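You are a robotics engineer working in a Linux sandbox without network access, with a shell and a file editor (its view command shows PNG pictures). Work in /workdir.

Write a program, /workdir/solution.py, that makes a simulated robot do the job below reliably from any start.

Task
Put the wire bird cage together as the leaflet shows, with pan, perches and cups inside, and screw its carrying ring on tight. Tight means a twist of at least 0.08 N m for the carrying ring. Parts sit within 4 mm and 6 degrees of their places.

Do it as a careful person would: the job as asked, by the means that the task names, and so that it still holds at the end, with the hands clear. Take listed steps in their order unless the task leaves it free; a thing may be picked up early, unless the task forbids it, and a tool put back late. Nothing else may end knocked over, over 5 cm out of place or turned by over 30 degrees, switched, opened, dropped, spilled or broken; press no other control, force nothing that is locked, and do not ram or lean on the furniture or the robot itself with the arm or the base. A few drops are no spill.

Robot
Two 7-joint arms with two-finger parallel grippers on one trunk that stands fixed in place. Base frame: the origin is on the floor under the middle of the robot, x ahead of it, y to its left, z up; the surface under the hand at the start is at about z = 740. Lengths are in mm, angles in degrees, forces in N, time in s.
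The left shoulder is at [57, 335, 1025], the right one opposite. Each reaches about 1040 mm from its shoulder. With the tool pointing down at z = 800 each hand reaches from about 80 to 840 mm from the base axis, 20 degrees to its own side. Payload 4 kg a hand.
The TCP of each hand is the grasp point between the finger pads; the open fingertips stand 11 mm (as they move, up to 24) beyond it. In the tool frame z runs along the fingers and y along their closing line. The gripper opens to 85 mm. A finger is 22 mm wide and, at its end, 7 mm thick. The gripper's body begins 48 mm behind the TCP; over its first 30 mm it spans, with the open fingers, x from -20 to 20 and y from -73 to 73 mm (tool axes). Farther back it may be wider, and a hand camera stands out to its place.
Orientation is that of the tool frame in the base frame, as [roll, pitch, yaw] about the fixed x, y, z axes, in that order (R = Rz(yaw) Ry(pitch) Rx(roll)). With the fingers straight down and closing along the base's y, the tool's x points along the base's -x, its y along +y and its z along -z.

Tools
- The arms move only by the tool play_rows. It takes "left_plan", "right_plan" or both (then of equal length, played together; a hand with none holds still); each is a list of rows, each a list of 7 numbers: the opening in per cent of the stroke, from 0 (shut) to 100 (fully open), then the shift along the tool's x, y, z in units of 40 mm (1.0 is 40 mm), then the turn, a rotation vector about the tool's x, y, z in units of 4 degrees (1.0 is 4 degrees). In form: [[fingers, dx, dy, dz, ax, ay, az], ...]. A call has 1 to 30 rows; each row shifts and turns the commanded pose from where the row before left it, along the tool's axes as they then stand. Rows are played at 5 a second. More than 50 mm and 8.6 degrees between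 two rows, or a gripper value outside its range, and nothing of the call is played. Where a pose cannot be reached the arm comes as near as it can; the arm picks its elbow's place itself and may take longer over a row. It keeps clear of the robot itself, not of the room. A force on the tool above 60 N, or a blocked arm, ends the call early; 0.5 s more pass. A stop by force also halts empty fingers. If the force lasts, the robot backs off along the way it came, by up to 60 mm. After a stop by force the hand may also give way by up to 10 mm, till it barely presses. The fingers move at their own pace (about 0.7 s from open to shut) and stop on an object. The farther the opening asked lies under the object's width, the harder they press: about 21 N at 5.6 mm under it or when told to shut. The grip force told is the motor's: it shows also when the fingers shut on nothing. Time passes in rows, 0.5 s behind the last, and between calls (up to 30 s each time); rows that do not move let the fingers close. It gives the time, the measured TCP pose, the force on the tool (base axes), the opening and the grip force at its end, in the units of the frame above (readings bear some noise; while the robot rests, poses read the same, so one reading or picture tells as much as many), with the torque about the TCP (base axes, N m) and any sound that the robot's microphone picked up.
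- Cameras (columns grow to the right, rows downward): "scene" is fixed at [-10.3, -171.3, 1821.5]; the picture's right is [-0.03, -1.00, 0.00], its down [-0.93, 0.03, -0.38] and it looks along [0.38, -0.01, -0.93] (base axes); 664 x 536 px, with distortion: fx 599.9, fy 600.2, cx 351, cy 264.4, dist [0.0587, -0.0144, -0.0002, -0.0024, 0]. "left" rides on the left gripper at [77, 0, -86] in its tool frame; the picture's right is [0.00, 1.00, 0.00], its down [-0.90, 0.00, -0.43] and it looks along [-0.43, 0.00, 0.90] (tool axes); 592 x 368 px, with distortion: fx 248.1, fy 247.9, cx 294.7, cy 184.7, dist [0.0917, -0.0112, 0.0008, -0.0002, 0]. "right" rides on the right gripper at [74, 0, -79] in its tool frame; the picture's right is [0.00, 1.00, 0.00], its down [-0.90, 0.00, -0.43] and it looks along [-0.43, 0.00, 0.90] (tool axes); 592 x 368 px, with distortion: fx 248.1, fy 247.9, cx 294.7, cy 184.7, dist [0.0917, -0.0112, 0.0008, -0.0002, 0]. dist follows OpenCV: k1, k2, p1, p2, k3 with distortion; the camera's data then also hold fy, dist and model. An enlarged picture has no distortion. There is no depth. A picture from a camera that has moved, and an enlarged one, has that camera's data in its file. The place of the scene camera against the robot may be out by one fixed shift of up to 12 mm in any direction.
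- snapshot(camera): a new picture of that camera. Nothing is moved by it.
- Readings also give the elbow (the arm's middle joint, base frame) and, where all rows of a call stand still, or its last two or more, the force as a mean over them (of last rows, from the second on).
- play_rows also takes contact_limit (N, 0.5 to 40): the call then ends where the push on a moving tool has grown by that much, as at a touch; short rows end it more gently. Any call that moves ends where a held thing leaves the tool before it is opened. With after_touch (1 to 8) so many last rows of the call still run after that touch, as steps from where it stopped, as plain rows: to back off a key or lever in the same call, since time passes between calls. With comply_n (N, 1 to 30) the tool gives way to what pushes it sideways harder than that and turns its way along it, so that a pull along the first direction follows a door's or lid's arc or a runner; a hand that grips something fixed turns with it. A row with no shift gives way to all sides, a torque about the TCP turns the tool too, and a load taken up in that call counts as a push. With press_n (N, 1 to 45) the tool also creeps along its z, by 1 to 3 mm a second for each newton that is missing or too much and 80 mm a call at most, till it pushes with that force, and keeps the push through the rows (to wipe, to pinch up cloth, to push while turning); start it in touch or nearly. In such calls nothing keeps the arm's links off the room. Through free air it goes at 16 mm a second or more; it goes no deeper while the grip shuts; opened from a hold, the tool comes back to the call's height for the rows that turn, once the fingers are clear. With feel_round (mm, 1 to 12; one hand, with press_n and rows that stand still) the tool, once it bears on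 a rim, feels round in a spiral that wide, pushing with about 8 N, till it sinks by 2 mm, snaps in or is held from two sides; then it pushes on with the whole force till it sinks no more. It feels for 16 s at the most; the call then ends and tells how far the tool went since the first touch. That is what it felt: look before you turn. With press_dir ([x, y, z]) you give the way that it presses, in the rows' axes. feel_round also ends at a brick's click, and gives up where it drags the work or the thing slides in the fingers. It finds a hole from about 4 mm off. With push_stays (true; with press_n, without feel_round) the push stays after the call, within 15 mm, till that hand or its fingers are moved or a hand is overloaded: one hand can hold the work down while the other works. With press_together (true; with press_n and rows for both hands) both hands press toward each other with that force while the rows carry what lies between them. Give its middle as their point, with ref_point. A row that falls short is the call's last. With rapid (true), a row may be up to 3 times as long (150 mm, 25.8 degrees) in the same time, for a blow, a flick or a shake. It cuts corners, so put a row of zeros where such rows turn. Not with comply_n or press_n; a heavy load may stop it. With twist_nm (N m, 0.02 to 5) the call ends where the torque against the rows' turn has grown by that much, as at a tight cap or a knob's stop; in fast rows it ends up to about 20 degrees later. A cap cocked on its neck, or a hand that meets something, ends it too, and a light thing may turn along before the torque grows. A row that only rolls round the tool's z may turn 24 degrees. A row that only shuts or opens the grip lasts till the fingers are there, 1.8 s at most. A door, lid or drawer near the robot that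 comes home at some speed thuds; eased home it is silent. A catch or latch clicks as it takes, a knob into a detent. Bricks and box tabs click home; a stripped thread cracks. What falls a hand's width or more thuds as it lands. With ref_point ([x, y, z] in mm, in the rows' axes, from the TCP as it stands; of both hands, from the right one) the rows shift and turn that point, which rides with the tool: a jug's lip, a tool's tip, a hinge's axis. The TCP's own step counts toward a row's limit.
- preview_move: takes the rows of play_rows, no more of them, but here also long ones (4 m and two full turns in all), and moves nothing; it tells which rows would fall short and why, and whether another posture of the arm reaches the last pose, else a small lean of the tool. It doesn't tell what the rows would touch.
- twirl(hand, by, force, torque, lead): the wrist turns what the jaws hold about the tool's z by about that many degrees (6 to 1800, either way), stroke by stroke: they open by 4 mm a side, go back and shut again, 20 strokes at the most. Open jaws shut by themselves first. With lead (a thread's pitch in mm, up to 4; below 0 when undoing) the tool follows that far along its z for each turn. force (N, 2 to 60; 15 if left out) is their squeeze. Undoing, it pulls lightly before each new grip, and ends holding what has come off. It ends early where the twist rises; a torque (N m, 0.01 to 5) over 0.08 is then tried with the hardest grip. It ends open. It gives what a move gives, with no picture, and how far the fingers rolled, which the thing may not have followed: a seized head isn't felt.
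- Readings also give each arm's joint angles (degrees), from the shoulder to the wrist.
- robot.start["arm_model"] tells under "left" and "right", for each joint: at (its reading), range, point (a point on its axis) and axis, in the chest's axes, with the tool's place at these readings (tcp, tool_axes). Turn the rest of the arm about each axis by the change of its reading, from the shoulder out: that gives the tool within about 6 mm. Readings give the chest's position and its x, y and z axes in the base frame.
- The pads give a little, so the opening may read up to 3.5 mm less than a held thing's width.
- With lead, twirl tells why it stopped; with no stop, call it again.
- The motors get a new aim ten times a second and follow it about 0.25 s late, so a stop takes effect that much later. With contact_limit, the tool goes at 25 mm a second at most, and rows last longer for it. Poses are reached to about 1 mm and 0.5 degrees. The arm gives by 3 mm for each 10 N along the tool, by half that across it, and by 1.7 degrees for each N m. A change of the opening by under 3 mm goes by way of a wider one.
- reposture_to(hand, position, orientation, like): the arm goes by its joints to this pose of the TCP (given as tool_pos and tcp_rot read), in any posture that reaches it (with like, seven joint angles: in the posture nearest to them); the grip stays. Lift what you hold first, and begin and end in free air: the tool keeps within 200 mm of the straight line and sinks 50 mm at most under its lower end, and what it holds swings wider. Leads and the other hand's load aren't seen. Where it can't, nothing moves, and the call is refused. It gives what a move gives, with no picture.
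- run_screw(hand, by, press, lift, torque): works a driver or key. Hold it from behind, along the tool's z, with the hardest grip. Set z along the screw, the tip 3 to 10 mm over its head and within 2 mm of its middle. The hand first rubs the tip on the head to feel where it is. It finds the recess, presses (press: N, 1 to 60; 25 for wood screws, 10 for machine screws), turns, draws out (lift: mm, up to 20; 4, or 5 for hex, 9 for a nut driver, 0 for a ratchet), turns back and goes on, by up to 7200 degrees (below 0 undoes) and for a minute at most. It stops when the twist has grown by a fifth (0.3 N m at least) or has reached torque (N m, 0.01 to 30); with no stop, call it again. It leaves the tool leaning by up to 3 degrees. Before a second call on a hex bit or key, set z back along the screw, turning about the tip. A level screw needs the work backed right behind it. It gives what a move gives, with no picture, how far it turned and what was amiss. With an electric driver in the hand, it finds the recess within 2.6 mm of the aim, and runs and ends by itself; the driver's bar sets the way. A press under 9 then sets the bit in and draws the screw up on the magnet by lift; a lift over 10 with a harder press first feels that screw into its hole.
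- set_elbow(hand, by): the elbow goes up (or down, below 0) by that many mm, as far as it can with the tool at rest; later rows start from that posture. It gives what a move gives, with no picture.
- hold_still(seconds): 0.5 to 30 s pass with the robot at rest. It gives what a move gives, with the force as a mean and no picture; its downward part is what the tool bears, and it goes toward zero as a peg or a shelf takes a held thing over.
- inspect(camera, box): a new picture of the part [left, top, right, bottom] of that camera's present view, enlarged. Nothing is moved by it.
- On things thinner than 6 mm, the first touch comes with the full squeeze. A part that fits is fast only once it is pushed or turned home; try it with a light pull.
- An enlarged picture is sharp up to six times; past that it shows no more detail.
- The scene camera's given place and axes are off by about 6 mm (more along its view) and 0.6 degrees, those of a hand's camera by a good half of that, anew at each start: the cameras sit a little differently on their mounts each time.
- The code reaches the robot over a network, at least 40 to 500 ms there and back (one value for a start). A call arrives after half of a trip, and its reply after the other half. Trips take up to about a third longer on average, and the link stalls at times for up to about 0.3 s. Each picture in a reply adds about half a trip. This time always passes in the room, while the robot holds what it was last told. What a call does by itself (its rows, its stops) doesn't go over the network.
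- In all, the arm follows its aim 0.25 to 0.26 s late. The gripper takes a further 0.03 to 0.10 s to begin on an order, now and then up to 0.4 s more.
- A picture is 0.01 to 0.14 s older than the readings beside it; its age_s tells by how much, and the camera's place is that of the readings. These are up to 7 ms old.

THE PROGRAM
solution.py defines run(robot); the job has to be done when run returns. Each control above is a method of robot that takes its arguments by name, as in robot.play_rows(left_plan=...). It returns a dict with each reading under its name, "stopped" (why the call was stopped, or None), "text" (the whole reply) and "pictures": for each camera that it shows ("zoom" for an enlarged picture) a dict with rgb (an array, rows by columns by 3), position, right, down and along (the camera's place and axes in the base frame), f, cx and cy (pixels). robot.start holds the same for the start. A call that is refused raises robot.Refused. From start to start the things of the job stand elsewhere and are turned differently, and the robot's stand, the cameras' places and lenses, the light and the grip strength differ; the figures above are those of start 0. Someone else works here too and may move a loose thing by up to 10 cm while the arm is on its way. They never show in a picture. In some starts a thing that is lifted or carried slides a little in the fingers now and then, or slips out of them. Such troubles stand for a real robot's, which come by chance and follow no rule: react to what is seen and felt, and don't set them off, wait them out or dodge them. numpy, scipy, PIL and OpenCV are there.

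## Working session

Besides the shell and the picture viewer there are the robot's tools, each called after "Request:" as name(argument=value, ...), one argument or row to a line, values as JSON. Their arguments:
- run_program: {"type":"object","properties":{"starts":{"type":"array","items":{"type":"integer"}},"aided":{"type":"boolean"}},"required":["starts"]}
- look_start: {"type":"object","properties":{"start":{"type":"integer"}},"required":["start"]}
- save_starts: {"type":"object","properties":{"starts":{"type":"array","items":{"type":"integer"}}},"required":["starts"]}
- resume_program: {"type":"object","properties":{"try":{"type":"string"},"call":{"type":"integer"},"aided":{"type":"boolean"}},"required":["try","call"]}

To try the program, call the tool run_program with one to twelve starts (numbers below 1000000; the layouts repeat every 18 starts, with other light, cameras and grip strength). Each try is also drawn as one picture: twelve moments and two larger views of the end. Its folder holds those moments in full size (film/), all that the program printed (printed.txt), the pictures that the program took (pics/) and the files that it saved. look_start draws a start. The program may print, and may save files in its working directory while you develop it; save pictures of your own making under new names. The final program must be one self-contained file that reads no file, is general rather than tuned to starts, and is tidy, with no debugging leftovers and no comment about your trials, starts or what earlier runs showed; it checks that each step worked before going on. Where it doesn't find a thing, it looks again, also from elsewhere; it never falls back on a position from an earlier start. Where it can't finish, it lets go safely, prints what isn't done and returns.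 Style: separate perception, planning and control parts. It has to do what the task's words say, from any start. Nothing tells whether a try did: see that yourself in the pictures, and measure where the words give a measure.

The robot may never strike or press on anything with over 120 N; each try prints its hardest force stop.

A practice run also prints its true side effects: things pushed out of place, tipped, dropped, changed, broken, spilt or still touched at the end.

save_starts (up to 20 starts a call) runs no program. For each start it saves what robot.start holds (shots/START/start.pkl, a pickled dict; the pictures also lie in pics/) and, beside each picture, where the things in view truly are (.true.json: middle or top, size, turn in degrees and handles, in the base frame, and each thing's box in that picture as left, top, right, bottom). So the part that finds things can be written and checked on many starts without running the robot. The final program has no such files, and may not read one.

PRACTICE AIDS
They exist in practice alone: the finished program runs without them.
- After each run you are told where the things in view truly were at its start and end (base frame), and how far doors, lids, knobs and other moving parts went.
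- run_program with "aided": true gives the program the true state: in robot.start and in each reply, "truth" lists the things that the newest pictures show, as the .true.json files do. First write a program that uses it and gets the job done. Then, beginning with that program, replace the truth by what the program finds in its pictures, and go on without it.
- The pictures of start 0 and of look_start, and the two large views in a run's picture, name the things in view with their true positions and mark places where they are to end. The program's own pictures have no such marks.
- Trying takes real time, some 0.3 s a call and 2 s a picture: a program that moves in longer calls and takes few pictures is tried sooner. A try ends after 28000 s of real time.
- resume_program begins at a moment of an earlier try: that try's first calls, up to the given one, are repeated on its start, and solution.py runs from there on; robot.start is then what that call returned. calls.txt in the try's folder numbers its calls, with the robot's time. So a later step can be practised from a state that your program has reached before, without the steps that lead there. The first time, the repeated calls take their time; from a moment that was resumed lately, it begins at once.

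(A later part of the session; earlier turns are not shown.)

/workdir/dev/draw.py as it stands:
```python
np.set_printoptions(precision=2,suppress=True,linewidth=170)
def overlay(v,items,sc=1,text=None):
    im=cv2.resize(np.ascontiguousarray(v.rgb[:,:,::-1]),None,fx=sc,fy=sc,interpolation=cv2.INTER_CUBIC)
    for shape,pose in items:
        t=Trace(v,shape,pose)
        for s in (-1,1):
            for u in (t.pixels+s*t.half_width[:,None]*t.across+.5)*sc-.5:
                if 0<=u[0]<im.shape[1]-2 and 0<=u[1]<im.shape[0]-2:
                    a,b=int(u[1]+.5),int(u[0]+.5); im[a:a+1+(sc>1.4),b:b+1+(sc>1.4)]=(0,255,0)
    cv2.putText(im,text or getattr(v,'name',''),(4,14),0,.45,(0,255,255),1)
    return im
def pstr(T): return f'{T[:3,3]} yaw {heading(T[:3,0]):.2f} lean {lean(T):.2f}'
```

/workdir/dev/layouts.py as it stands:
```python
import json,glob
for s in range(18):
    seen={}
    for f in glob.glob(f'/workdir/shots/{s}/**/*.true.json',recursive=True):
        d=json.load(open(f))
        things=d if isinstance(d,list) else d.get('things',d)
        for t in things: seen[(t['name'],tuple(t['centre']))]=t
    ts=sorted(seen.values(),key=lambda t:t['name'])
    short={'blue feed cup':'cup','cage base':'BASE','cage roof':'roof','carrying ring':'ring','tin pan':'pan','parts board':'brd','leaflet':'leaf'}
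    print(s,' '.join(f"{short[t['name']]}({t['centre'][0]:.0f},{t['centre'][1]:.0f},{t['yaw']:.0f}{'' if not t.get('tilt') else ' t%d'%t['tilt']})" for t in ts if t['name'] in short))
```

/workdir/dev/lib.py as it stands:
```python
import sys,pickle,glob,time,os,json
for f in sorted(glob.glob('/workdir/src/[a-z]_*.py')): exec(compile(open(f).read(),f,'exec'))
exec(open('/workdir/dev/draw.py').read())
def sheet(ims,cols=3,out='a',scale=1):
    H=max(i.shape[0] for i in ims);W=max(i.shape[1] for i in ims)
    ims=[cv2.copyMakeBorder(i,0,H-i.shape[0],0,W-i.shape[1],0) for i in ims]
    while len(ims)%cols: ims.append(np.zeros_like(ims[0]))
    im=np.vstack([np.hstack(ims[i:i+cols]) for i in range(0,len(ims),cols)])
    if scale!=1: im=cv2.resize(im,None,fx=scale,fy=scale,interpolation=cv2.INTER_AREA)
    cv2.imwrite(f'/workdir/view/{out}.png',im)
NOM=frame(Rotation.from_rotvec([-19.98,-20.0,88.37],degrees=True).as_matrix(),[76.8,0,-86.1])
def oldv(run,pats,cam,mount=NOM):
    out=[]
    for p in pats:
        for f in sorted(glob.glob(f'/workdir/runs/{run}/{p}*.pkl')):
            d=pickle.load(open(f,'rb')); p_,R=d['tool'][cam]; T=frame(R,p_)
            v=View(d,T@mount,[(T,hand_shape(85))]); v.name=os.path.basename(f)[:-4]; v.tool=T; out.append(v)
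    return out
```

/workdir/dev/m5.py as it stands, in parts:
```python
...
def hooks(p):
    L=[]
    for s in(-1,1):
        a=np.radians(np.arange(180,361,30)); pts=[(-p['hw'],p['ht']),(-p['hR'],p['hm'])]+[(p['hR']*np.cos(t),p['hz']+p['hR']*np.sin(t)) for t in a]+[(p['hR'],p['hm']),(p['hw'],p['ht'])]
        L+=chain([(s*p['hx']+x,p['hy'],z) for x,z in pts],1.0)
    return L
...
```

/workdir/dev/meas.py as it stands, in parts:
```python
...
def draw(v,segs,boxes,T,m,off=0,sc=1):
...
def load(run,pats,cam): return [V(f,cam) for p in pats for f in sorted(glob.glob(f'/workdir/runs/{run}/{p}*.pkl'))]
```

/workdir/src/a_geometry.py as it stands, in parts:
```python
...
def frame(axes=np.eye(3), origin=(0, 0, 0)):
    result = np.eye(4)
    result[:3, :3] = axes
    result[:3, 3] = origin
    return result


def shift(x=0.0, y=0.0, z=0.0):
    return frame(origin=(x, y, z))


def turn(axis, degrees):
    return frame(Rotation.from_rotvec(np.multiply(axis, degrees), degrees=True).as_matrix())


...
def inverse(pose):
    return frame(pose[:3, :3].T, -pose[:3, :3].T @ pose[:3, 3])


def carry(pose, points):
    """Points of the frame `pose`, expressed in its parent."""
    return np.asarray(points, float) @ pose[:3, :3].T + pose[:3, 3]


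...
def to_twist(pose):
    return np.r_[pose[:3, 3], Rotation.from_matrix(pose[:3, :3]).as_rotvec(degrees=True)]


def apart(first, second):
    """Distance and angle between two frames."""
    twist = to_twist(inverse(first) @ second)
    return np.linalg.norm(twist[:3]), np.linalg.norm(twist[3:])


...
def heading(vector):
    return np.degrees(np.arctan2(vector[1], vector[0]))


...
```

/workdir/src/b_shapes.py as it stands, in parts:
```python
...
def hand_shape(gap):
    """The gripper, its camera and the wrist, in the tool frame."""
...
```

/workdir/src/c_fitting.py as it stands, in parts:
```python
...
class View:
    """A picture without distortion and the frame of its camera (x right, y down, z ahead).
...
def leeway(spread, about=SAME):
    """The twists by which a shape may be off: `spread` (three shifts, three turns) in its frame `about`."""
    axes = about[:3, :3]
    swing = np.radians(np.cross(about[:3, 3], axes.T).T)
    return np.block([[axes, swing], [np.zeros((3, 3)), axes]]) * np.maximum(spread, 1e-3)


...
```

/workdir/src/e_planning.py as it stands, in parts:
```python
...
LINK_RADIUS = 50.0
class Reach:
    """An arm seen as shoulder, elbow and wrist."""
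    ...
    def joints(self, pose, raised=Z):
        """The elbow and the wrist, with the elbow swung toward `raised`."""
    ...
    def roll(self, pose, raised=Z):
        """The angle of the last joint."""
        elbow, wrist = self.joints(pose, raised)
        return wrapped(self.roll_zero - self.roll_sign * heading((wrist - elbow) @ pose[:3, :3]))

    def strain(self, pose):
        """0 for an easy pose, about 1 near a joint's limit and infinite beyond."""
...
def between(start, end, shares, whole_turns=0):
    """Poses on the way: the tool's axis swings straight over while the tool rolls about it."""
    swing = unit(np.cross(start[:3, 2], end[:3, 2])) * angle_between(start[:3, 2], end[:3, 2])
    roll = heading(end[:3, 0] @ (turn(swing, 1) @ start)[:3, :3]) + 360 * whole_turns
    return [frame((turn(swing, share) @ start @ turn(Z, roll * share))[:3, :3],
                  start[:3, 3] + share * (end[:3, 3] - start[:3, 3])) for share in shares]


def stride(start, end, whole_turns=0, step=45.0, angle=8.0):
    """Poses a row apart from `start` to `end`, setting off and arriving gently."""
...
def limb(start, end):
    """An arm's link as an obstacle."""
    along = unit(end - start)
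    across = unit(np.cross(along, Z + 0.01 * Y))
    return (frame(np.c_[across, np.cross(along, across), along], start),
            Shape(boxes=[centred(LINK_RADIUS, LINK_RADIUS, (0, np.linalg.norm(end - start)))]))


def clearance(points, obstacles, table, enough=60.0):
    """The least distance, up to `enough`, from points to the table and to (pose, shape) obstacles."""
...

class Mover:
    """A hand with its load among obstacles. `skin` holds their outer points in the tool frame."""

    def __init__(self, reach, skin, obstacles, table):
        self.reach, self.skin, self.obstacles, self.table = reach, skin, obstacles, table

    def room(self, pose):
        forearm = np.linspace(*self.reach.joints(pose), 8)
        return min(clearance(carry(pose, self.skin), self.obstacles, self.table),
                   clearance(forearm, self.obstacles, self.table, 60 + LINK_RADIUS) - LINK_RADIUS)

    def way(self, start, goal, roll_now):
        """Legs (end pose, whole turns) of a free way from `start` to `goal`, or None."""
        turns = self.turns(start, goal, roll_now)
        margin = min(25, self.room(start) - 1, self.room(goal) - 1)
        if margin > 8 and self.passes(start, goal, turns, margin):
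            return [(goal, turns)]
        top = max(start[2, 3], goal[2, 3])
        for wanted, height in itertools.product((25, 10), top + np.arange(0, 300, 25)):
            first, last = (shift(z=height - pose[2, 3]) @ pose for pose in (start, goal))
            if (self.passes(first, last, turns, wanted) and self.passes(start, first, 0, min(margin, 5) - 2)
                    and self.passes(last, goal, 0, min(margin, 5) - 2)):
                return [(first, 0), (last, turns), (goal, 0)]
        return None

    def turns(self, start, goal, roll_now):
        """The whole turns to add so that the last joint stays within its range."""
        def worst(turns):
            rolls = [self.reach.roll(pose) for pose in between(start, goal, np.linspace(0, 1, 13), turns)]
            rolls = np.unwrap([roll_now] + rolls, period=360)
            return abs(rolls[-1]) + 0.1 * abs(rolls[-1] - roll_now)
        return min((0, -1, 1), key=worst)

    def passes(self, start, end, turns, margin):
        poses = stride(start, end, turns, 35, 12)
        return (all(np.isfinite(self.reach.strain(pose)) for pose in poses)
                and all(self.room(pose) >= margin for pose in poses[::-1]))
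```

View /workdir/start0/pics/000_scene.png

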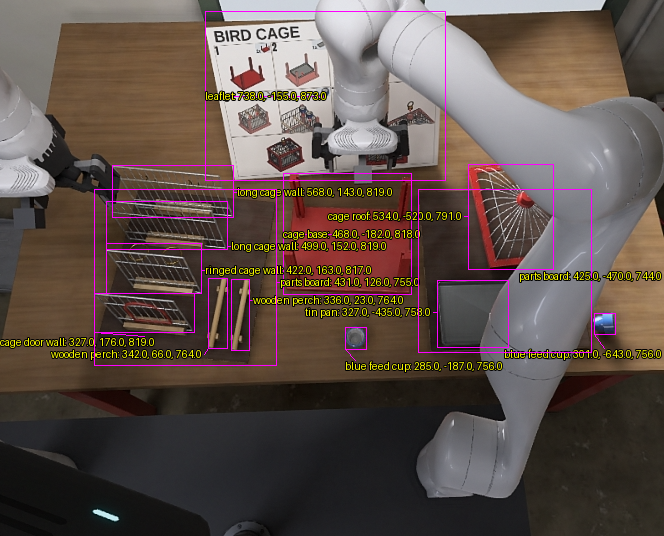

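```bash
cd /workdir; python3 dev/layouts.py; cat dev/t2.py | head -80; cat dev/ex.py; ls shots/16 shots/16/pics; cat shots/16/pics/000_scene.true.json | head -40
```

```text
0 cup(301,-643,-180 t66) cup(285,-187,-51) BASE(468,-182,-94) roof(534,-520,-175) leaf(738,-155,-87) brd(431,126,-98) brd(425,-470,-90) pan(327,-435,-90)
1 cup(342,-618,-104) cup(365,-529,-165) BASE(532,-153,-174) roof(550,-395,-90) ring(651,-609,167) leaf(795,-148,-89) brd(467,186,-95) brd(475,-420,-90) pan(377,-385,-90)
2 cup(292,-159,20) cup(391,-616,124) BASE(449,-84,-91) roof(575,-454,76 t3) ring(306,-546,23) leaf(764,-27,-90) brd(445,257,-88) pan(342,-364,-85)
3 cup(298,-640,13) cup(380,-673,34) BASE(395,-168,-164) roof(567,-619,61 t3) ring(226,-453,-89) leaf(754,-180,-95) brd(430,139,-89) brd(447,-509,-93) pan(351,-469,-93)
4 cup(289,-601,91 t65) cup(601,-697,-79) BASE(543,-194,-175) roof(632,-503,169) ring(388,-723,158) leaf(817,-132,-91) brd(472,102,-99) brd(475,-470,-90) pan(330,-371,91)
5 cup(518,-616,-161) cup(699,-592,70) BASE(579,-27,179) roof(592,-376,-86) ring(545,-548,-105) leaf(823,-43,-87) brd(520,241,-87) brd(519,-406,-86) pan(419,-378,-86)
6 cup(528,-719,165) cup(339,-567,-153) BASE(349,-173,-105) roof(500,-445,-90) ring(374,-673,14) leaf(774,-126,-78) brd(418,123,-91) brd(425,-470,-90) pan(327,-435,-90)
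7 cup(380,-574,-91) cup(442,-687,127) BASE(380,-169,-163) roof(524,-440,-90) ring(436,-647,28 t79) leaf(769,-205,-89) brd(439,129,-95) pan(351,-429,-90)
8 cup(245,-566,-23 t66) cup(387,-648,55 t66) BASE(463,-165,169) roof(518,-460,-93) ring(436,-706,39) leaf(770,-184,-95) brd(423,125,-82) brd(442,-481,-93) pan(346,-440,-93)
9 cup(282,-580,-123 t64) cup(348,-680,152) BASE(540,-184,83) roof(552,-459,-91) ring(535,-624,-177) brd(487,117,-95) brd(476,-483,-91) pan(379,-446,-91)
10 cup(535,-667,1) cup(296,-601,61) BASE(383,-172,101) roof(500,-445,-90) ring(348,-691,-48) leaf(762,-196,-100) brd(431,142,-86) brd(425,-470,-90) pan(327,-435,-90)
11 cup(659,-605,-141) cup(446,-642,-160) BASE(481,-165,32) roof(612,-457,-84) ring(384,-700,-171 t106) brd(527,131,-90) pan(439,-465,-84)
12 cup(372,-513,-8) cup(603,-657,-29) BASE(404,-102,-170) roof(564,-368,-94) ring(503,-654,-136) leaf(824,-85,-98) brd(469,179,-93) brd(488,-387,-94) pan(392,-346,-94)
13 cup(417,-637,153 t65) cup(656,-675,-173) BASE(376,-190,-179) roof(488,-447,-94) ring(293,-521,76) leaf(759,-191,-91) brd(443,118,-92) brd(411,-467,-94) pan(294,-394,86)
14 cup(314,-699,-143) cup(570,-735,10) BASE(369,-164,-23) roof(496,-436,-87) ring(559,-637,-159) leaf(757,-166,-87) brd(433,121,-91) brd(422,-465,-87) pan(322,-435,-87)
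15 cup(326,-619,80) cup(292,-112,82) BASE(443,-68,-84) roof(570,-447,153 t4) ring(504,-612,-123) leaf(728,-42,-96) brd(424,238,-91) brd(425,-370,-90) pan(298,-383,-80)
16 cup(264,-584,-107 t64) cup(316,-656,84) BASE(461,-170,-90) roof(519,-426,-89) ring(494,-698,-4) leaf(745,-138,-88) brd(429,133,-95) brd(445,-453,-89) pan(328,-378,-177)
17 cup(623,-664,-63) cup(404,-249,29) BASE(568,-165,-88) roof(600,-445,-90) ring(432,-649,-37) leaf(873,-120,-87) brd(518,123,-88) brd(525,-470,-90) pan(427,-435,-90)
from lib import *
def truth(s):
    seen={}
    for c in ['scene','right','left']:
        for t in json.load(open(f'../shots/{s}/pics/000_{c}.true.json'))['things']: seen[(t['name'],tuple(t['centre']))]=t
    return list(seen.values())
if __name__=='__main__':
  for s in range(18):
    d=pickle.load(open(f'../shots/{s}/start.pkl','rb')); chest=frame(np.array(d['chest axes']).T,d['chest position'])
    R={h:Reach(d['arm_model'][h],chest) for h in('left','right')}
    if s<2:
        for h in R:
            T=frame(Rotation.from_euler('xyz',d[h+'_tcp_rot'],degrees=True).as_matrix(),d[h+'_tool_pos']); r=R[h]
            print(h,r.upper,r.fore,r.hand,r.roll_sign,r.roll_zero,r.roll(T),r.roll(T,np.array(d[h+'_elbow'])-r.shoulder),d[h+'_joint angles'],r.joints(T)[0],r.strain(T))
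    th=truth(s); b=[t for t in th if t['name']=='cage base'][0]; B=level(*b['centre'][:2],740,b['yaw'])
    far=max((t for t in th if t['name']=='long cage wall'),key=lambda t:t['centre'][0]); W=level(*far['centre'][:2],749,far['yaw'])
    out=[]
    for k in range(4):
        seat=B@turn(Z,90*k)@shift(0,-WALL_AT[1-k%2],14)
        res=[]
        for h in R:
            best=(np.inf,)
            for tilt in (0,15,30,45,55):
                for flip in(0,180):
                    g=shift(z=135)@turn(Z,flip)@turn(Y,tilt)@DOWN
                    c=max(R[h].strain(shift(z=165)@seat@g),R[h].strain(shift(z=165)@W@g) if k%2==0 else 0)+tilt/100
                    if c<best[0]: best=(round(c,2),tilt)
            res.append(best)
        out.append(' '.join(f'{h[0]}{b[0]:.2f}/{b[1] if len(b)>1 else "-"}' for h,b in zip(R,res)).ljust(20))
    print(s,'| '.join(out))
  g=turn(Y,30)@DOWN; print('camera',carry(g,[77,0,-86]))
import numpy as np, time
from scipy.spatial.transform import Rotation as Rot
from PIL import Image
np.set_printoptions(precision=2, suppress=True, linewidth=160)
def Rz(a): return Rot.from_euler('z',a,degrees=True).as_matrix()
def Ry(a): return Rot.from_euler('y',a,degrees=True).as_matrix()
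def Rx(a): return Rot.from_euler('x',a,degrees=True).as_matrix()
DOWN=np.diag([-1.,1,-1])
CAMOFF={'left':np.array([77,0,-86.]),'right':np.array([74,0,-79.])}
class X:
    def __init__(s,robot):
        s.r=robot; s.last=robot.start; s.grip={'left':100,'right':100}; s.n=0
    def pose(s,h):
        return np.array(s.last[h+'_tool_pos'],float), Rot.from_euler('xyz',s.last[h+'_tcp_rot'],degrees=True).as_matrix()
    def rows(s,h,p1,R1,step=45,astep=8,p0=None,R0=None):
        if p0 is None: p0,R0=s.pose(h)
        rv=Rot.from_matrix(R0.T@R1).as_rotvec(degrees=True)
        n=max(1,int(np.ceil(np.linalg.norm(p1-p0)/step)),int(np.ceil(np.linalg.norm(rv)/astep)))
        out=[];R=R0;dR=Rot.from_rotvec(rv/n,degrees=True).as_matrix()
        for i in range(n):
            d=R.T@((p1-p0)/n)
            out.append([s.grip[h],*map(float,d/40),*map(float,rv/n/4)]); R=R@dR
        return out
    def play(s,h,rows,**k):
        for i in range(0,len(rows),30):
            s.last=s.r.play_rows(**{h+'_plan':rows[i:i+30]},**k)
            if s.last['stopped']: print('STOPPED',s.last['stopped']); break
        return s.last
    def go(s,h,p,R=None,step=45,astep=8,v=True,**k):
        p=np.array(p,float)
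        if R is None: R=s.pose(h)[1]
        s.play(h,s.rows(h,p,R,step,astep),**k)
        q,Q=s.pose(h)
        if v: print(h,'go',p,'err',q-p,Rot.from_matrix(Q@R.T).as_rotvec(degrees=True),'F',s.last[h+'_wrist_force'],'M',s.last[h+'_moment'],'gap',s.last[h+'_finger_gap'],'J',s.last[h+'_joint angles'],'t',s.last['time_s'])
        return s.last
    def fingers(s,h,g,n=1):
        s.grip[h]=g; s.play(h,[[g,0,0,0,0,0,0]]*n); print(h,'fingers',g,s.last[h+'_finger_gap'],s.last[h+'_grasp_force'],s.last[h+'_wrist_force'])
    def save(s,pic,name):
        import pickle
        name=f'{s.n:03d}_{name}'; s.n+=1
        Image.fromarray(pic['rgb']).save(name+'.png'); pic=dict(pic); pic['tool']={h:s.pose(h) for h in('left','right')}; pic['truth']=s.truth; pickle.dump(pic,open(name+'.pkl','wb'))
    def snap(s,c,name):
        r=s.r.snapshot(camera=c); s.truth=r.get('truth'); p=r['pictures'][c]; s.save(p,name); return p
    def zoom(s,c,box,name):
        r=s.r.inspect(camera=c,box=[int(round(b)) for b in box]); s.truth=r.get('truth'); p=r['pictures']['zoom']; s.save(p,name); return p
    def campose(s,h,target,dist,yaw,elev):
        "tool pose so that camera looks at target; yaw = horizontal look direction, elev = degrees below horizontal"
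        R=Rz(yaw)@Ry(-(90-25.5-elev))@DOWN
        along=R@np.array([-0.43,0,0.903])
        return np.array(target)-dist*along-R@CAMOFF[h],R
    def zoom_at(s,c,pic,P,z,name):
        d=np.array(P)-pic['position']; u=pic['cx']+pic['f']*d@pic['right']/(d@pic['along']); v=pic['cy']+pic['f']*d@pic['down']/(d@pic['along'])
        H,W=pic['rgb'].shape[:2]; w,h=W/z/2,H/z/2
        u=np.clip(u,w,W-w); v=np.clip(v,h,H-h)
        return s.zoom(c,[u-w,v-h,u+w,v+h],name)
def thing(robot,name,i=0):
    return [t for t in robot.start['truth'] if t['name']==name][i]
def repost(x,h,p,R,like=None):
    try:
        k={} if like is None else {'like':like}
        x.last=x.r.reposture_to(hand=h,position=list(map(float,p)),orientation=list(map(float,Rot.from_matrix(R).as_euler('xyz',degrees=True))),**k)
        q,Q=x.pose(h); print(h,'repost',np.array(p),'err',q-p,'J',x.last[h+'_joint angles'],x.last['stopped'],x.last['time_s']); return True
    except x.r.Refused as e: print('refused',e); return False
shots/16:
pics
start.pkl

shots/16/pics:
000_left.json
000_left.png
000_left.true.json
000_right.json
000_right.png
000_right.true.json
000_scene.json
000_scene.png
000_scene.true.json
{"time_s": 0.0, "things": [{"name": "cage base", "centre": [461.0, -170.0, 818.0], "size": [236.0, 176.0, 156.0], "yaw": -90.0, "tilt": 0, "foot_top_z": [740.0, 896.0], "box": [272, 111, 434, 284]}, {"name": "tin pan", "centre": [328.0, -378.0, 758.0], "size": [181.0, 121.0, 18.0], "yaw": -177.0, "tilt": 0, "foot_top_z": [749.0, 767.0], "box": [431, 167, 547, 262]}, {"name": "cage roof", "centre": [519.0, -426.0, 791.0], "size": [222.0, 162.0, 85.0], "yaw": -89.0, "tilt": 0, "foot_top_z": [749.0, 834.0], "box": [382, 99, 510, 191]}, {"name": "long cage wall", "centre": [565.0, 156.0, 819.0], "size": [192.0,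 11.0, 140.0], "yaw": -95.0, "tilt": 4, "foot_top_z": [748.0, 889.0], "box": [80, 188, 219, 290]}, {"name": "long cage wall", "centre": [495.0, 162.0, 819.0], "size": [192.0, 11.0, 140.0], "yaw": -95.0, "tilt": 4, "foot_top_z": [748.0, 889.0], "box": [94, 217, 234, 321]}, {"name": "ringed cage wall", "centre": [418.0, 169.0, 817.0], "size": [132.0, 42.0, 140.0], "yaw": -95.0, "tilt": 6, "foot_top_z": [745.0, 888.0], "box": [134, 268, 241, 359]}, {"name": "cage door wall", "centre": [322.0, 177.0, 819.0], "size": [132.0, 4.0, 140.0], "yaw": -95.0, "tilt": 4, "foot_top_z": [749.0, 889.0], "box": [153, 307, 259, 397]}, {"name": "wooden perch", "centre": [343.0, 68.0, 764.0], "size": [10.0, 134.0, 10.0], "yaw": -95.0, "tilt": 0, "foot_top_z": [759.0, 769.0], "box": [252, 293, 294, 360]}, {"name": "blue feed cup", "centre": [264.0, -584.0, 757.0], "size": [37.0, 37.0, 32.0], "yaw": -107.0, "tilt": 64, "foot_top_z": [727.0, 787.0], "box": [581, 178, 606, 199]}, {"name": "wooden perch", "centre": [340.0, 25.0, 764.0], "size": [10.0, 134.0, 10.0], "yaw": -95.0, "tilt": 0, "foot_top_z": [759.0, 769.0], "box": [277, 282, 318, 347]}, {"name": "blue feed cup", "centre": [316.0, -656.0, 756.0], "size": [37.0, 37.0, 32.0], "yaw": 84.0, "tilt": 0, "foot_top_z": [740.0, 772.0], "box": [589, 142, 611, 165]}, {"name": "carrying ring", "centre": [494.0, -698.0, 765.0], "size": [37.0, 24.0, 49.0], "yaw": -4.0, "tilt": 0, "foot_top_z": [740.0, 789.0], "box": [541, 85, 557, 108]}, {"name": "leaflet", "centre": [745.0, -138.0, 873.0], "size": [420.0, 193.0, 265.0], "yaw": -88.0, "tilt": 0, "foot_top_z": [740.0, 1005.0], "box": [111, -19, 370, 217]}, {"name": "parts board", "centre": [429.0, 133.0, 755.0], "size": [280.0, 330.0, 31.0], "yaw": -95.0, "tilt": 0, "foot_top_z": [740.0, 771.0], "box":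 [100, 214, 335, 441]}, {"name": "parts board", "centre": [445.0, -453.0, 744.0], "size": [290.0, 330.0, 9.0], "yaw": -89.0, "tilt": 0, "foot_top_z": [740.0, 749.0], "box": [368, 89, 589, 254]}]}
```

```bash
cd /workdir; ls runs; head -30 runs/005_start16/calls.txt | cut -c1-220; ls runs/005_start16 | head -30; python3 - <<'EOF'
import pickle,glob
for f in sorted(glob.glob('/workdir/runs/005_start16/*.pkl'))[:10]:
    d=pickle.load(open(f,'rb')); print(f[-25:],d['rgb'].shape,d['f'],d['cx'],d['cy'],[k for k in d if k not in('rgb',)])
d=pickle.load(open('/workdir/shots/16/start.pkl','rb')); print(d.keys()); print({k:v for k,v in d['pictures']['left'].items() if k!='rgb'}); print(d['arm_model']['left']); print(d['text'][:1500])
EOF
```

```text
002_start1
003_start4
004_start4
005_start16
006_start16
007_start16
008_start16
1 0.8 s play_rows
2 2.2 s play_rows
3 2.9 s play_rows
4 3.0 s snapshot
5 3.3 s inspect
6 3.6 s inspect
7 3.9 s inspect
8 4.2 s inspect
9 4.6 s inspect
10 6.8 s play_rows
11 6.8 s snapshot
12 7.2 s inspect
13 10.0 s play_rows
14 10.1 s snapshot
15 10.4 s inspect
16 10.6 s inspect
17 10.9 s inspect
18 12.2 s play_rows
19 14.4 s play_rows
20 15.4 s play_rows
21 15.4 s snapshot
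22 15.7 s inspect
23 16.0 s inspect
24 16.3 s inspect
25 18.8 s play_rows
26 18.8 s snapshot
27 19.1 s inspect
28 19.5 s inspect
29 19.8 s inspect
30 21.1 s play_rows
000_basetop.pkl
000_basetop.png
001_basetop_z0.pkl
001_basetop_z0.png
002_basetop_z1.pkl
002_basetop_z1.png
003_basetop_z2.pkl
003_basetop_z2.png
004_basetop_z3.pkl
004_basetop_z3.png
005_basetop_z4.pkl
005_basetop_z4.png
006_post.pkl
006_post.png
007_post_z0.pkl
007_post_z0.png
008_baseobl.pkl
008_baseobl.png
009_baseobl_z0.pkl
009_baseobl_z0.png
010_baseobl_z1.pkl
010_baseobl_z1.png
011_baseobl_z2.pkl
011_baseobl_z2.png
012_rooftop.pkl
012_rooftop.png
013_rooftop_z0.pkl
013_rooftop_z0.png
014_rooftop_z1.pkl
014_rooftop_z1.png
5_start16/000_basetop.pkl (368, 592, 3) 248.1 294.7 184.7 ['position', 'right', 'down', 'along', 'f', 'cx', 'cy', 'fy', 'dist', 'model', 'age_s', 'tool', 'truth']
tart16/001_basetop_z0.pkl (373, 592, 3) 385.4 297.4 187.0 ['position', 'right', 'down', 'along', 'f', 'cx', 'cy', 'age_s', 'tool', 'truth']
tart16/002_basetop_z1.pkl (373, 592, 3) 1508.2 973.6 641.5 ['position', 'right', 'down', 'along', 'f', 'cx', 'cy', 'age_s', 'tool', 'truth']
tart16/003_basetop_z2.pkl (373, 592, 3) 1533.1 -370.7 652.5 ['position', 'right', 'down', 'along', 'f', 'cx', 'cy', 'age_s', 'tool', 'truth']
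tart16/004_basetop_z3.pkl (373, 592, 3) 1533.1 966.3 -293.3 ['position', 'right', 'down', 'along', 'f', 'cx', 'cy', 'age_s', 'tool', 'truth']
tart16/005_basetop_z4.pkl (373, 592, 3) 1533.1 -355.3 -293.8 ['position', 'right', 'down', 'along', 'f', 'cx', 'cy', 'age_s', 'tool', 'truth']
/005_start16/006_post.pkl (368, 592, 3) 248.1 294.7 184.7 ['position', 'right', 'down', 'along', 'f', 'cx', 'cy', 'fy', 'dist', 'model', 'age_s', 'tool', 'truth']
5_start16/007_post_z0.pkl (373, 592, 3) 1490.1 326.7 163.7 ['position', 'right', 'down', 'along', 'f', 'cx', 'cy', 'age_s', 'tool', 'truth']
5_start16/008_baseobl.pkl (368, 592, 3) 248.1 294.7 184.7 ['position', 'right', 'down', 'along', 'f', 'cx', 'cy', 'fy', 'dist', 'model', 'age_s', 'tool', 'truth']
tart16/009_baseobl_z0.pkl (373, 592, 3) 508.9 287.6 192.0 ['position', 'right', 'down', 'along', 'f', 'cx', 'cy', 'age_s', 'tool', 'truth']
dict_keys(['stopped', 'text', 'time_s', 'left_tool_pos', 'left_tcp_rot', 'left_wrist_force', 'left_moment', 'left_finger_gap', 'left_grasp_force', 'left_joint angles', 'left_elbow', 'right_tool_pos', 'right_tcp_rot', 'right_wrist_force', 'right_moment', 'right_finger_gap', 'right_grasp_force', 'right_joint angles', 'right_elbow', 'chest position', 'chest axes', 'pictures', 'arm_model'])
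{'position': array([ 349.2,  174.1, 1149.8]), 'right': array([ 7.e-04,  1.e+00, -9.e-04]), 'down': array([ 9.025e-01, -3.000e-04,  4.308e-01]), 'along': array([ 0.4308, -0.0011, -0.9025]), 'f': 248.1, 'cx': 294.7, 'cy': 184.7, 'fy': 247.9, 'dist': array([ 0.0917, -0.0112,  0.0008, -0.0002,  0.    ]), 'model': 'radial', 'age_s': 0.031}
{'at': [1.52, 14.24, -27.64, 88.58, 6.68, 78.82, 150.29], 'range': [[-175.0, 175.0], [-126.0, 126.0], [-175.0, 175.0], [2.0, 145.0], [-175.0, 175.0], [-117.0, 117.0], [-175.0, 175.0]], 'point': [[60.0, 330.0, -128.4], [60.1, 335.4, 0.0], [112.0, 340.4, 203.9], [160.7, 333.4, 408.6], [335.3, 226.5, 368.9], [425.4, 174.8, 348.4], [425.4, 174.6, 180.9]], 'axis': [[0.0, 0.0, -1.0], [0.0265, 0.9997, 0.0], [0.2459, -0.0065, 0.9693], [0.473, 0.8737, -0.1141], [0.8519, -0.4865, -0.1938], [0.4959, 0.8684, 0.0001], [0.0001, 0.0, -1.0]], 'slides': [False, False, False, False, False, False, False], 'tcp': [425.4, 174.6, 38.9], 'tool_axes': [[-1.0, 0.0004, -0.0001], [0.0004, 1.0, 0.0], [0.0001, 0.0, -1.0]]}
time_s: 0.0
left_tool_pos: [425.3, 174.5, 1063.6]
left_tcp_rot: [-180.0, 0.0, -180.0]
left_wrist_force: [-0.4, -0.6, 0.1]
left_moment: [0.0, -0.05, 0.01]
left_finger_gap: 85.0
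left_grasp_force: 0.0
left_joint angles: [1.5, 14.2, -27.6, 88.6, 6.7, 78.8, 150.3]
left_elbow: [160.5, 334.4, 1433.6]
right_tool_pos: [518.2, -163.2, 1024.8]
right_tcp_rot: [-180.0, 0.0, 179.9]
right_wrist_force: [-0.1, 0.8, -0.9]
right_moment: [0.02, 0.03, -0.03]
right_finger_gap: 85.1
right_grasp_force: 0.0
right_joint angles: [-4.3, 31.3, -41.7, 76.3, 20.5, 80.0, 143.3]
right_elbow: [276.6, -353.9, 1386.8]
chest position: [0.0, -0.1, 1024.9]
chest axes: [[1.0, -0.0004, 0.0], [0.0004, 1.0, 0.0], [0.0, 0.0, 1.0]]
```

```bash
cd /workdir; python3 - <<'PYEOF'
s=open('src/e_planning.py').read()
i=s.index('class Mover:')
s=s[:i]+'''class Mover:
    """A hand with its load among obstacles. `skin` holds their outer points in the tool frame."""

    def __init__(self, reach, skin, obstacles, table):
        self.reach, self.skin, self.obstacles, self.table = reach, skin, obstacles, table

    def room(self, pose):
        forearm = np.linspace(*self.reach.joints(pose), 8)
        return min(clearance(carry(pose, self.skin), self.obstacles, self.table),
                   clearance(forearm, self.obstacles, self.table, 60 + LINK_RADIUS) - LINK_RADIUS)

    def passes(self, start, end, margin, turns=0):
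        poses = stride(start, end, turns, 35, 12)
        return (all(np.isfinite(self.reach.strain(pose)) for pose in poses[1:])
                and all(self.room(pose) >= margin for pose in poses[::-1]))

    def turns(self, start, end, raised):
        """The whole turns to add on the way so that the last joint stays within its range."""
        def final_roll(turns):
            poses = between(start, end, np.linspace(0, 1, 13), turns)
            rolls = np.unwrap([self.reach.roll(pose, raised) for pose in poses], period=360)
            return abs(rolls[-1]) + 0.1 * abs(rolls[-1] - rolls[0])
        return min((0, -1, 1), key=final_roll)

    def over(self, pose, height, margin):
        """A pose at that height from which `pose` is reached in a straight line, or None."""
        inward = heading(self.reach.shoulder - pose[:3, 3])
        for back, aside in [(0, 0), *itertools.product((50, 100, 160), (0, 25, -25, 50, -50))]:
            high = shift(*carry(turn(Z, inward + aside), [back, 0, height - pose[2, 3]])) @ pose
            if np.isfinite(self.reach.strain(high)) and self.passes(high, pose, margin):
                return high
        return None

    def way(self, start, goal, raised):
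        """Legs (end pose, whole turns) of a free way from `start` to `goal`, or None."""
        margin = min(25, self.room(start) - 1, self.room(goal) - 1)
        turns = self.turns(start, goal, raised)
        if margin > 8 and self.passes(start, goal, margin, turns):
            return [(goal, turns)]
        top = max(start[2, 3], goal[2, 3])
        for wanted, height in itertools.product((22, 10), top + np.arange(0, 300, 25)):
            first, last = (self.over(pose, height, min(self.room(pose), 6) - 2) for pose in (start, goal))
            if first is not None and last is not None and self.passes(first, last, wanted, turns):
                return [(first, 0), (last, turns), (goal, 0)]
        return None


def gaze(mount, target, bearing, elevation, distance):
    """The tool pose whose camera looks at `target` from that direction, with the fingers above its line of sight."""
    outward = shift(*target) @ turn(Z, bearing) @ turn(Y, -elevation) @ shift(distance)
    return outward @ frame(np.c_[-Y, Z, -X]) @ inverse(mount)
'''
open('src/e_planning.py','w').write(s)
PYEOF
cat > src/f_control.py <<'PYEOF'
# ----------------------------------------------------------------------------
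# Control: moving an arm, and looking through its camera
# ----------------------------------------------------------------------------

class Trouble(Exception):
    """A step did not go as planned."""


def camera_frame(picture):
    return frame(np.c_[picture["right"], picture["down"], picture["along"]], picture["position"])


class Arm:
    """One arm with its gripper and camera. `load` is the held part's shape and `grip` its pose in the tool frame."""

    def __init__(self, robot, side):
        start = robot.start
        self.robot, self.side, self.other = robot, side, None
        self.reach = Reach(start["arm_model"][side], frame(np.array(start["chest axes"]).T, start["chest position"]))
        self.read(start)
        self.lens = start["pictures"][side]
        stated = inverse(self.pose) @ camera_frame(self.lens)
        self.mount = frame(Rotation.from_matrix(stated[:3, :3]).as_matrix(), stated[:3, 3])
        self.opening, self.load, self.grip = FULL_GAP, None, SAME

    def read(self, reply):
        def reading(name):
            return np.array(reply[f"{self.side}_{name}"], float)
        axes = Rotation.from_euler("xyz", reading("tcp_rot"), degrees=True).as_matrix()
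        self.pose, self.elbow = frame(axes, reading("tool_pos")), reading("elbow")
        self.force, self.moment, self.gap = reading("wrist_force"), reading("moment"), float(reading("finger_gap"))
        self.joints = reading("joint angles")

    def call(self, control, **arguments):
        try:
            reply = getattr(self.robot, control)(**arguments)
        except self.robot.Refused as refusal:
            raise Trouble(f"{control} was refused: {refusal}") from refusal
        for arm in (self, self.other):
            if f"{arm.side}_tool_pos" in reply:
                arm.read(reply)
        return reply

    def play(self, poses, opening=None, **options):
        """Moves through poses, one a row. Returns why the arm stopped early, or None."""
        self.opening = self.opening if opening is None else float(np.clip(opening, 0, FULL_GAP))
        steps = (to_twist(inverse(a) @ b) / [40, 40, 40, 4, 4, 4] for a, b in zip([self.pose, *poses], poses))
        rows = [[100 * self.opening / FULL_GAP, *map(float, step)] for step in steps]
        for first in range(0, len(rows), 30):
            stopped = self.call("play_rows", **{f"{self.side}_plan": rows[first:first + 30]}, **options)["stopped"]
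            if stopped:
                return stopped
        return None

    def follow(self, legs, opening=None):
        """Moves through free air along legs of (end pose, whole turns)."""
        poses = [self.pose]
        for end, turns in legs:
            if turns or max(apart(poses[-1], end)) > 0.05:
                poses += stride(poses[-1], end, turns)
        stopped = self.play(poses[1:] + poses[-1:], opening)
        distance, angle = apart(self.pose, poses[-1])
        if stopped or distance > 12 or angle > 5:
            raise Trouble(f"the {self.side} hand ended {distance:.0f} mm and {angle:.0f} degrees short: {stopped}")

    def go(self, goal, opening=None):
        self.follow([(goal, 0)], opening)

    def nudge(self, goal, points=((0, 0, 0),), tolerance=0.4):
        """Brings points of the tool frame as near as it can to where they are at `goal`."""
        for _ in range(4):
            if np.linalg.norm(carry(goal, points) - carry(self.pose, points), axis=1).max() < tolerance:
                break
            self.go(goal)

    def feel(self, goal, force, step=4.0):
        """Moves toward `goal` until the push has grown by `force`. Returns whether it touched."""
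        return self.play(stride(self.pose, goal, step=step, angle=2), contact_limit=force) is not None

    def fingers(self, opening):
        self.play([self.pose], opening)

    def window(self, points, margin):
        """The box of the camera's picture that holds the points, enlarged six times at most."""
        local = carry(inverse(self.pose @ self.mount), points)
        flat = np.clip(local[:, :2] / np.maximum(local[:, 2:], 20), -1.5, 1.5)
        squared, (k1, k2) = (flat ** 2).sum(1, keepdims=True), self.lens["dist"][:2]
        pixels = flat * (1 + k1 * squared + k2 * squared ** 2) * self.lens["f"] + (self.lens["cx"], self.lens["cy"])
        border = margin * self.lens["f"] / max(local[:, 2].mean(), 20)
        size = np.array(self.lens["rgb"].shape[1::-1])
        low, high = np.clip(pixels.min(0) - border, 0, size), np.clip(pixels.max(0) + border, 0, size)
        half = size / 2 * np.clip(((high - low) / size).max(), 1 / 6, 1)
        middle = np.clip((low + high) / 2, half, size - half)
        return [int(round(edge)) for edge in (*(middle - half), *(middle + half))]

    def look(self, points, margin=10):
        """An enlarged view of the points."""
        picture = self.call("inspect", camera=self.side, box=self.window(points, margin))["pictures"]["zoom"]
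        hands = [(arm.pose, hand_shape(round(arm.gap))) for arm in (self, self.other)]
        return View(picture, self.pose @ self.mount, hands)

    def calibrate(self):
        """Finds how the camera sits on the hand from its view of the open fingers."""
        view = self.look(carry(self.pose, PADS.corners), 5)
        view.screens = []
        fit = locate([view], PADS, self.pose, leeway((3, 3, 3, 0.35, 0.35, 0.35), self.mount))
        if fit.quality > 0.75:
            self.mount = inverse(fit.pose) @ view.pose
        return fit.quality > 0.75

    def skin(self, opening=None):
        """The outer points of the hand and its load, in the tool frame."""
        hand = hand_shape(round(self.gap if opening is None else opening)).skin
        return hand if self.load is None else np.vstack([hand, carry(self.grip, self.load.skin)])

    def obstacles(self, pose=None):
        """The hand, its load and its links, as the other arm has to avoid them."""
        pose = self.pose if pose is None else pose
        elbow, wrist = self.reach.joints(pose, self.elbow - self.reach.shoulder)
        held = [] if self.load is None else [(pose @ self.grip, self.load)]
        return [(pose, hand_shape(round(self.gap))), limb(elbow, wrist), limb(self.reach.shoulder, elbow), *held]


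PYEOF
cat > dev/hooks.py <<'PYEOF'
# ---- development hooks (never part of the final program)
import os, pickle, time
np.set_printoptions(precision=2, suppress=True, linewidth=200)
_log = open("log.txt", "w", buffering=1)
_count = {"view": 0, "fit": 0, "call": 0}
SHAPE_NAMES = {id(v): k for k, v in list(globals().items()) if isinstance(v, Shape)}
def log(*a): print(*a, file=_log)
def say(*a): print(*a); log("##", *a)
class Spy:
    def __init__(s, robot):
        s.robot, s.start, s.Refused, s.last = robot, robot.start, robot.Refused, robot.start
        s.truth = {}
        s.note(robot.start)
    def note(s, r):
        if r.get("truth"): s.seen = r["truth"]
    def __getattr__(s, name):
        def call(**k):
            _count["call"] += 1
            try: r = getattr(s.robot, name)(**k)
            except s.Refused as e:
                log(_count["call"], name, "REFUSED", e); raise
            s.note(r)
            if "right_tool_pos" in r: s.last = r
            sides = [h for h in ("left", "right") if f"{h}_plan" in k or k.get("hand") == h]
            short = {a: (len(b) if a.endswith("_plan") else b) for a, b in k.items()}
            extra = ""
            for h in sides:
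                if f"{h}_tool_pos" in r:
                    extra += f" {h[0]} {r[h+'_tool_pos']} {r[h+'_tcp_rot']} F{r[h+'_wrist_force']} M{r[h+'_moment']} gap {r[h+'_finger_gap']} J{[round(j) for j in r[h+'_joint angles']]}"
            notes = [l for l in r["text"].split("\n") if l.strip() and not l.startswith(("time_s", "left_", "right_", "chest"))] if name not in ("inspect", "snapshot") else []
            log(_count["call"], r.get("time_s", ""), name, short, extra, "STOP " + str(r["stopped"]) if r.get("stopped") else "", " | ".join(notes)[:400])
            return r
        return call
_look, _locate = Arm.look, locate
def _spy_look(self, *a, **k):
    v = _look(self, *a, **k)
    v.name = f"v{_count['view']:03d}_c{_count['call']}{self.side[0]}"; _count["view"] += 1
    v.tool = self.pose
    return v
Arm.look = _spy_look
def dump_view(v):
    os.makedirs("views", exist_ok=True)
    name = getattr(v, "name", "x")
    if not os.path.exists(f"views/{name}.pkl"):
        hands = [(p, round(2 * sh.boxes[-4][0][1])) for p, sh in v.screens]
        pickle.dump(dict(png=cv2.imencode(".png", v.rgb)[1], f=v.focal, cx=v.centre[0] + .5, cy=v.centre[1] + .5, pose=v.pose, hands=hands, tool=getattr(v, "tool", None)), open(f"views/{name}.pkl", "wb"))
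    return name
def locate(views, shape, guess, play, others=()):
    fit = _locate(views, shape, guess, play, others)
    n = _count["fit"]; _count["fit"] += 1
    what = SHAPE_NAMES.get(id(shape), "?")
    os.makedirs("fits", exist_ok=True)
    log(f"  fit {n} {what} q={fit.quality:.2f} n={sum(map(len, fit.traces))} {pstr(fit.pose)} moved {to_twist(inverse(guess) @ fit.pose)} {[getattr(v,'name','') for v in views]}")
    ims = [overlay(v, [(shape, fit.pose)], text=f"{n} {what} q{fit.quality:.2f} {getattr(v,'name','')}") for v in views]
    H = max(i.shape[0] for i in ims)
    cv2.imwrite(f"fits/{n:03d}_{what}.jpg", np.hstack([cv2.copyMakeBorder(i, 0, H - i.shape[0], 0, 0, 0) for i in ims]), [cv2.IMWRITE_JPEG_QUALITY, 88])
    pickle.dump(dict(views=[dump_view(v) for v in views], shape=what, guess=guess, play=play, pose=fit.pose, q=fit.quality, others=[(p, SHAPE_NAMES.get(id(sh))) for p, sh in others]), open(f"fits/{n:03d}.pkl", "wb"))
    return fit
PYEOF
cat > dev/build.sh <<'PYEOF'
#!/bin/bash
# no args: the final program; with args: + dev hooks + given files
cd /workdir
if [ $# -eq 0 ]; then cat src/[a-z]_*.py > solution.py
else cat src/[a-z]_*.py dev/draw.py dev/hooks.py "$@" > solution.py; fi
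python3 -c "
import ast;ast.parse(open('solution.py').read())" && python3 -m pyflakes solution.py 2>/dev/null; wc -l solution.py
PYEOF
chmod +x dev/build.sh; python3 -m pyflakes --version; python3 -m pylint --version; python3 --version
```

```text
Python 3.13.15
python3.13: No module named pyflakes
python3.13: No module named pylint
```

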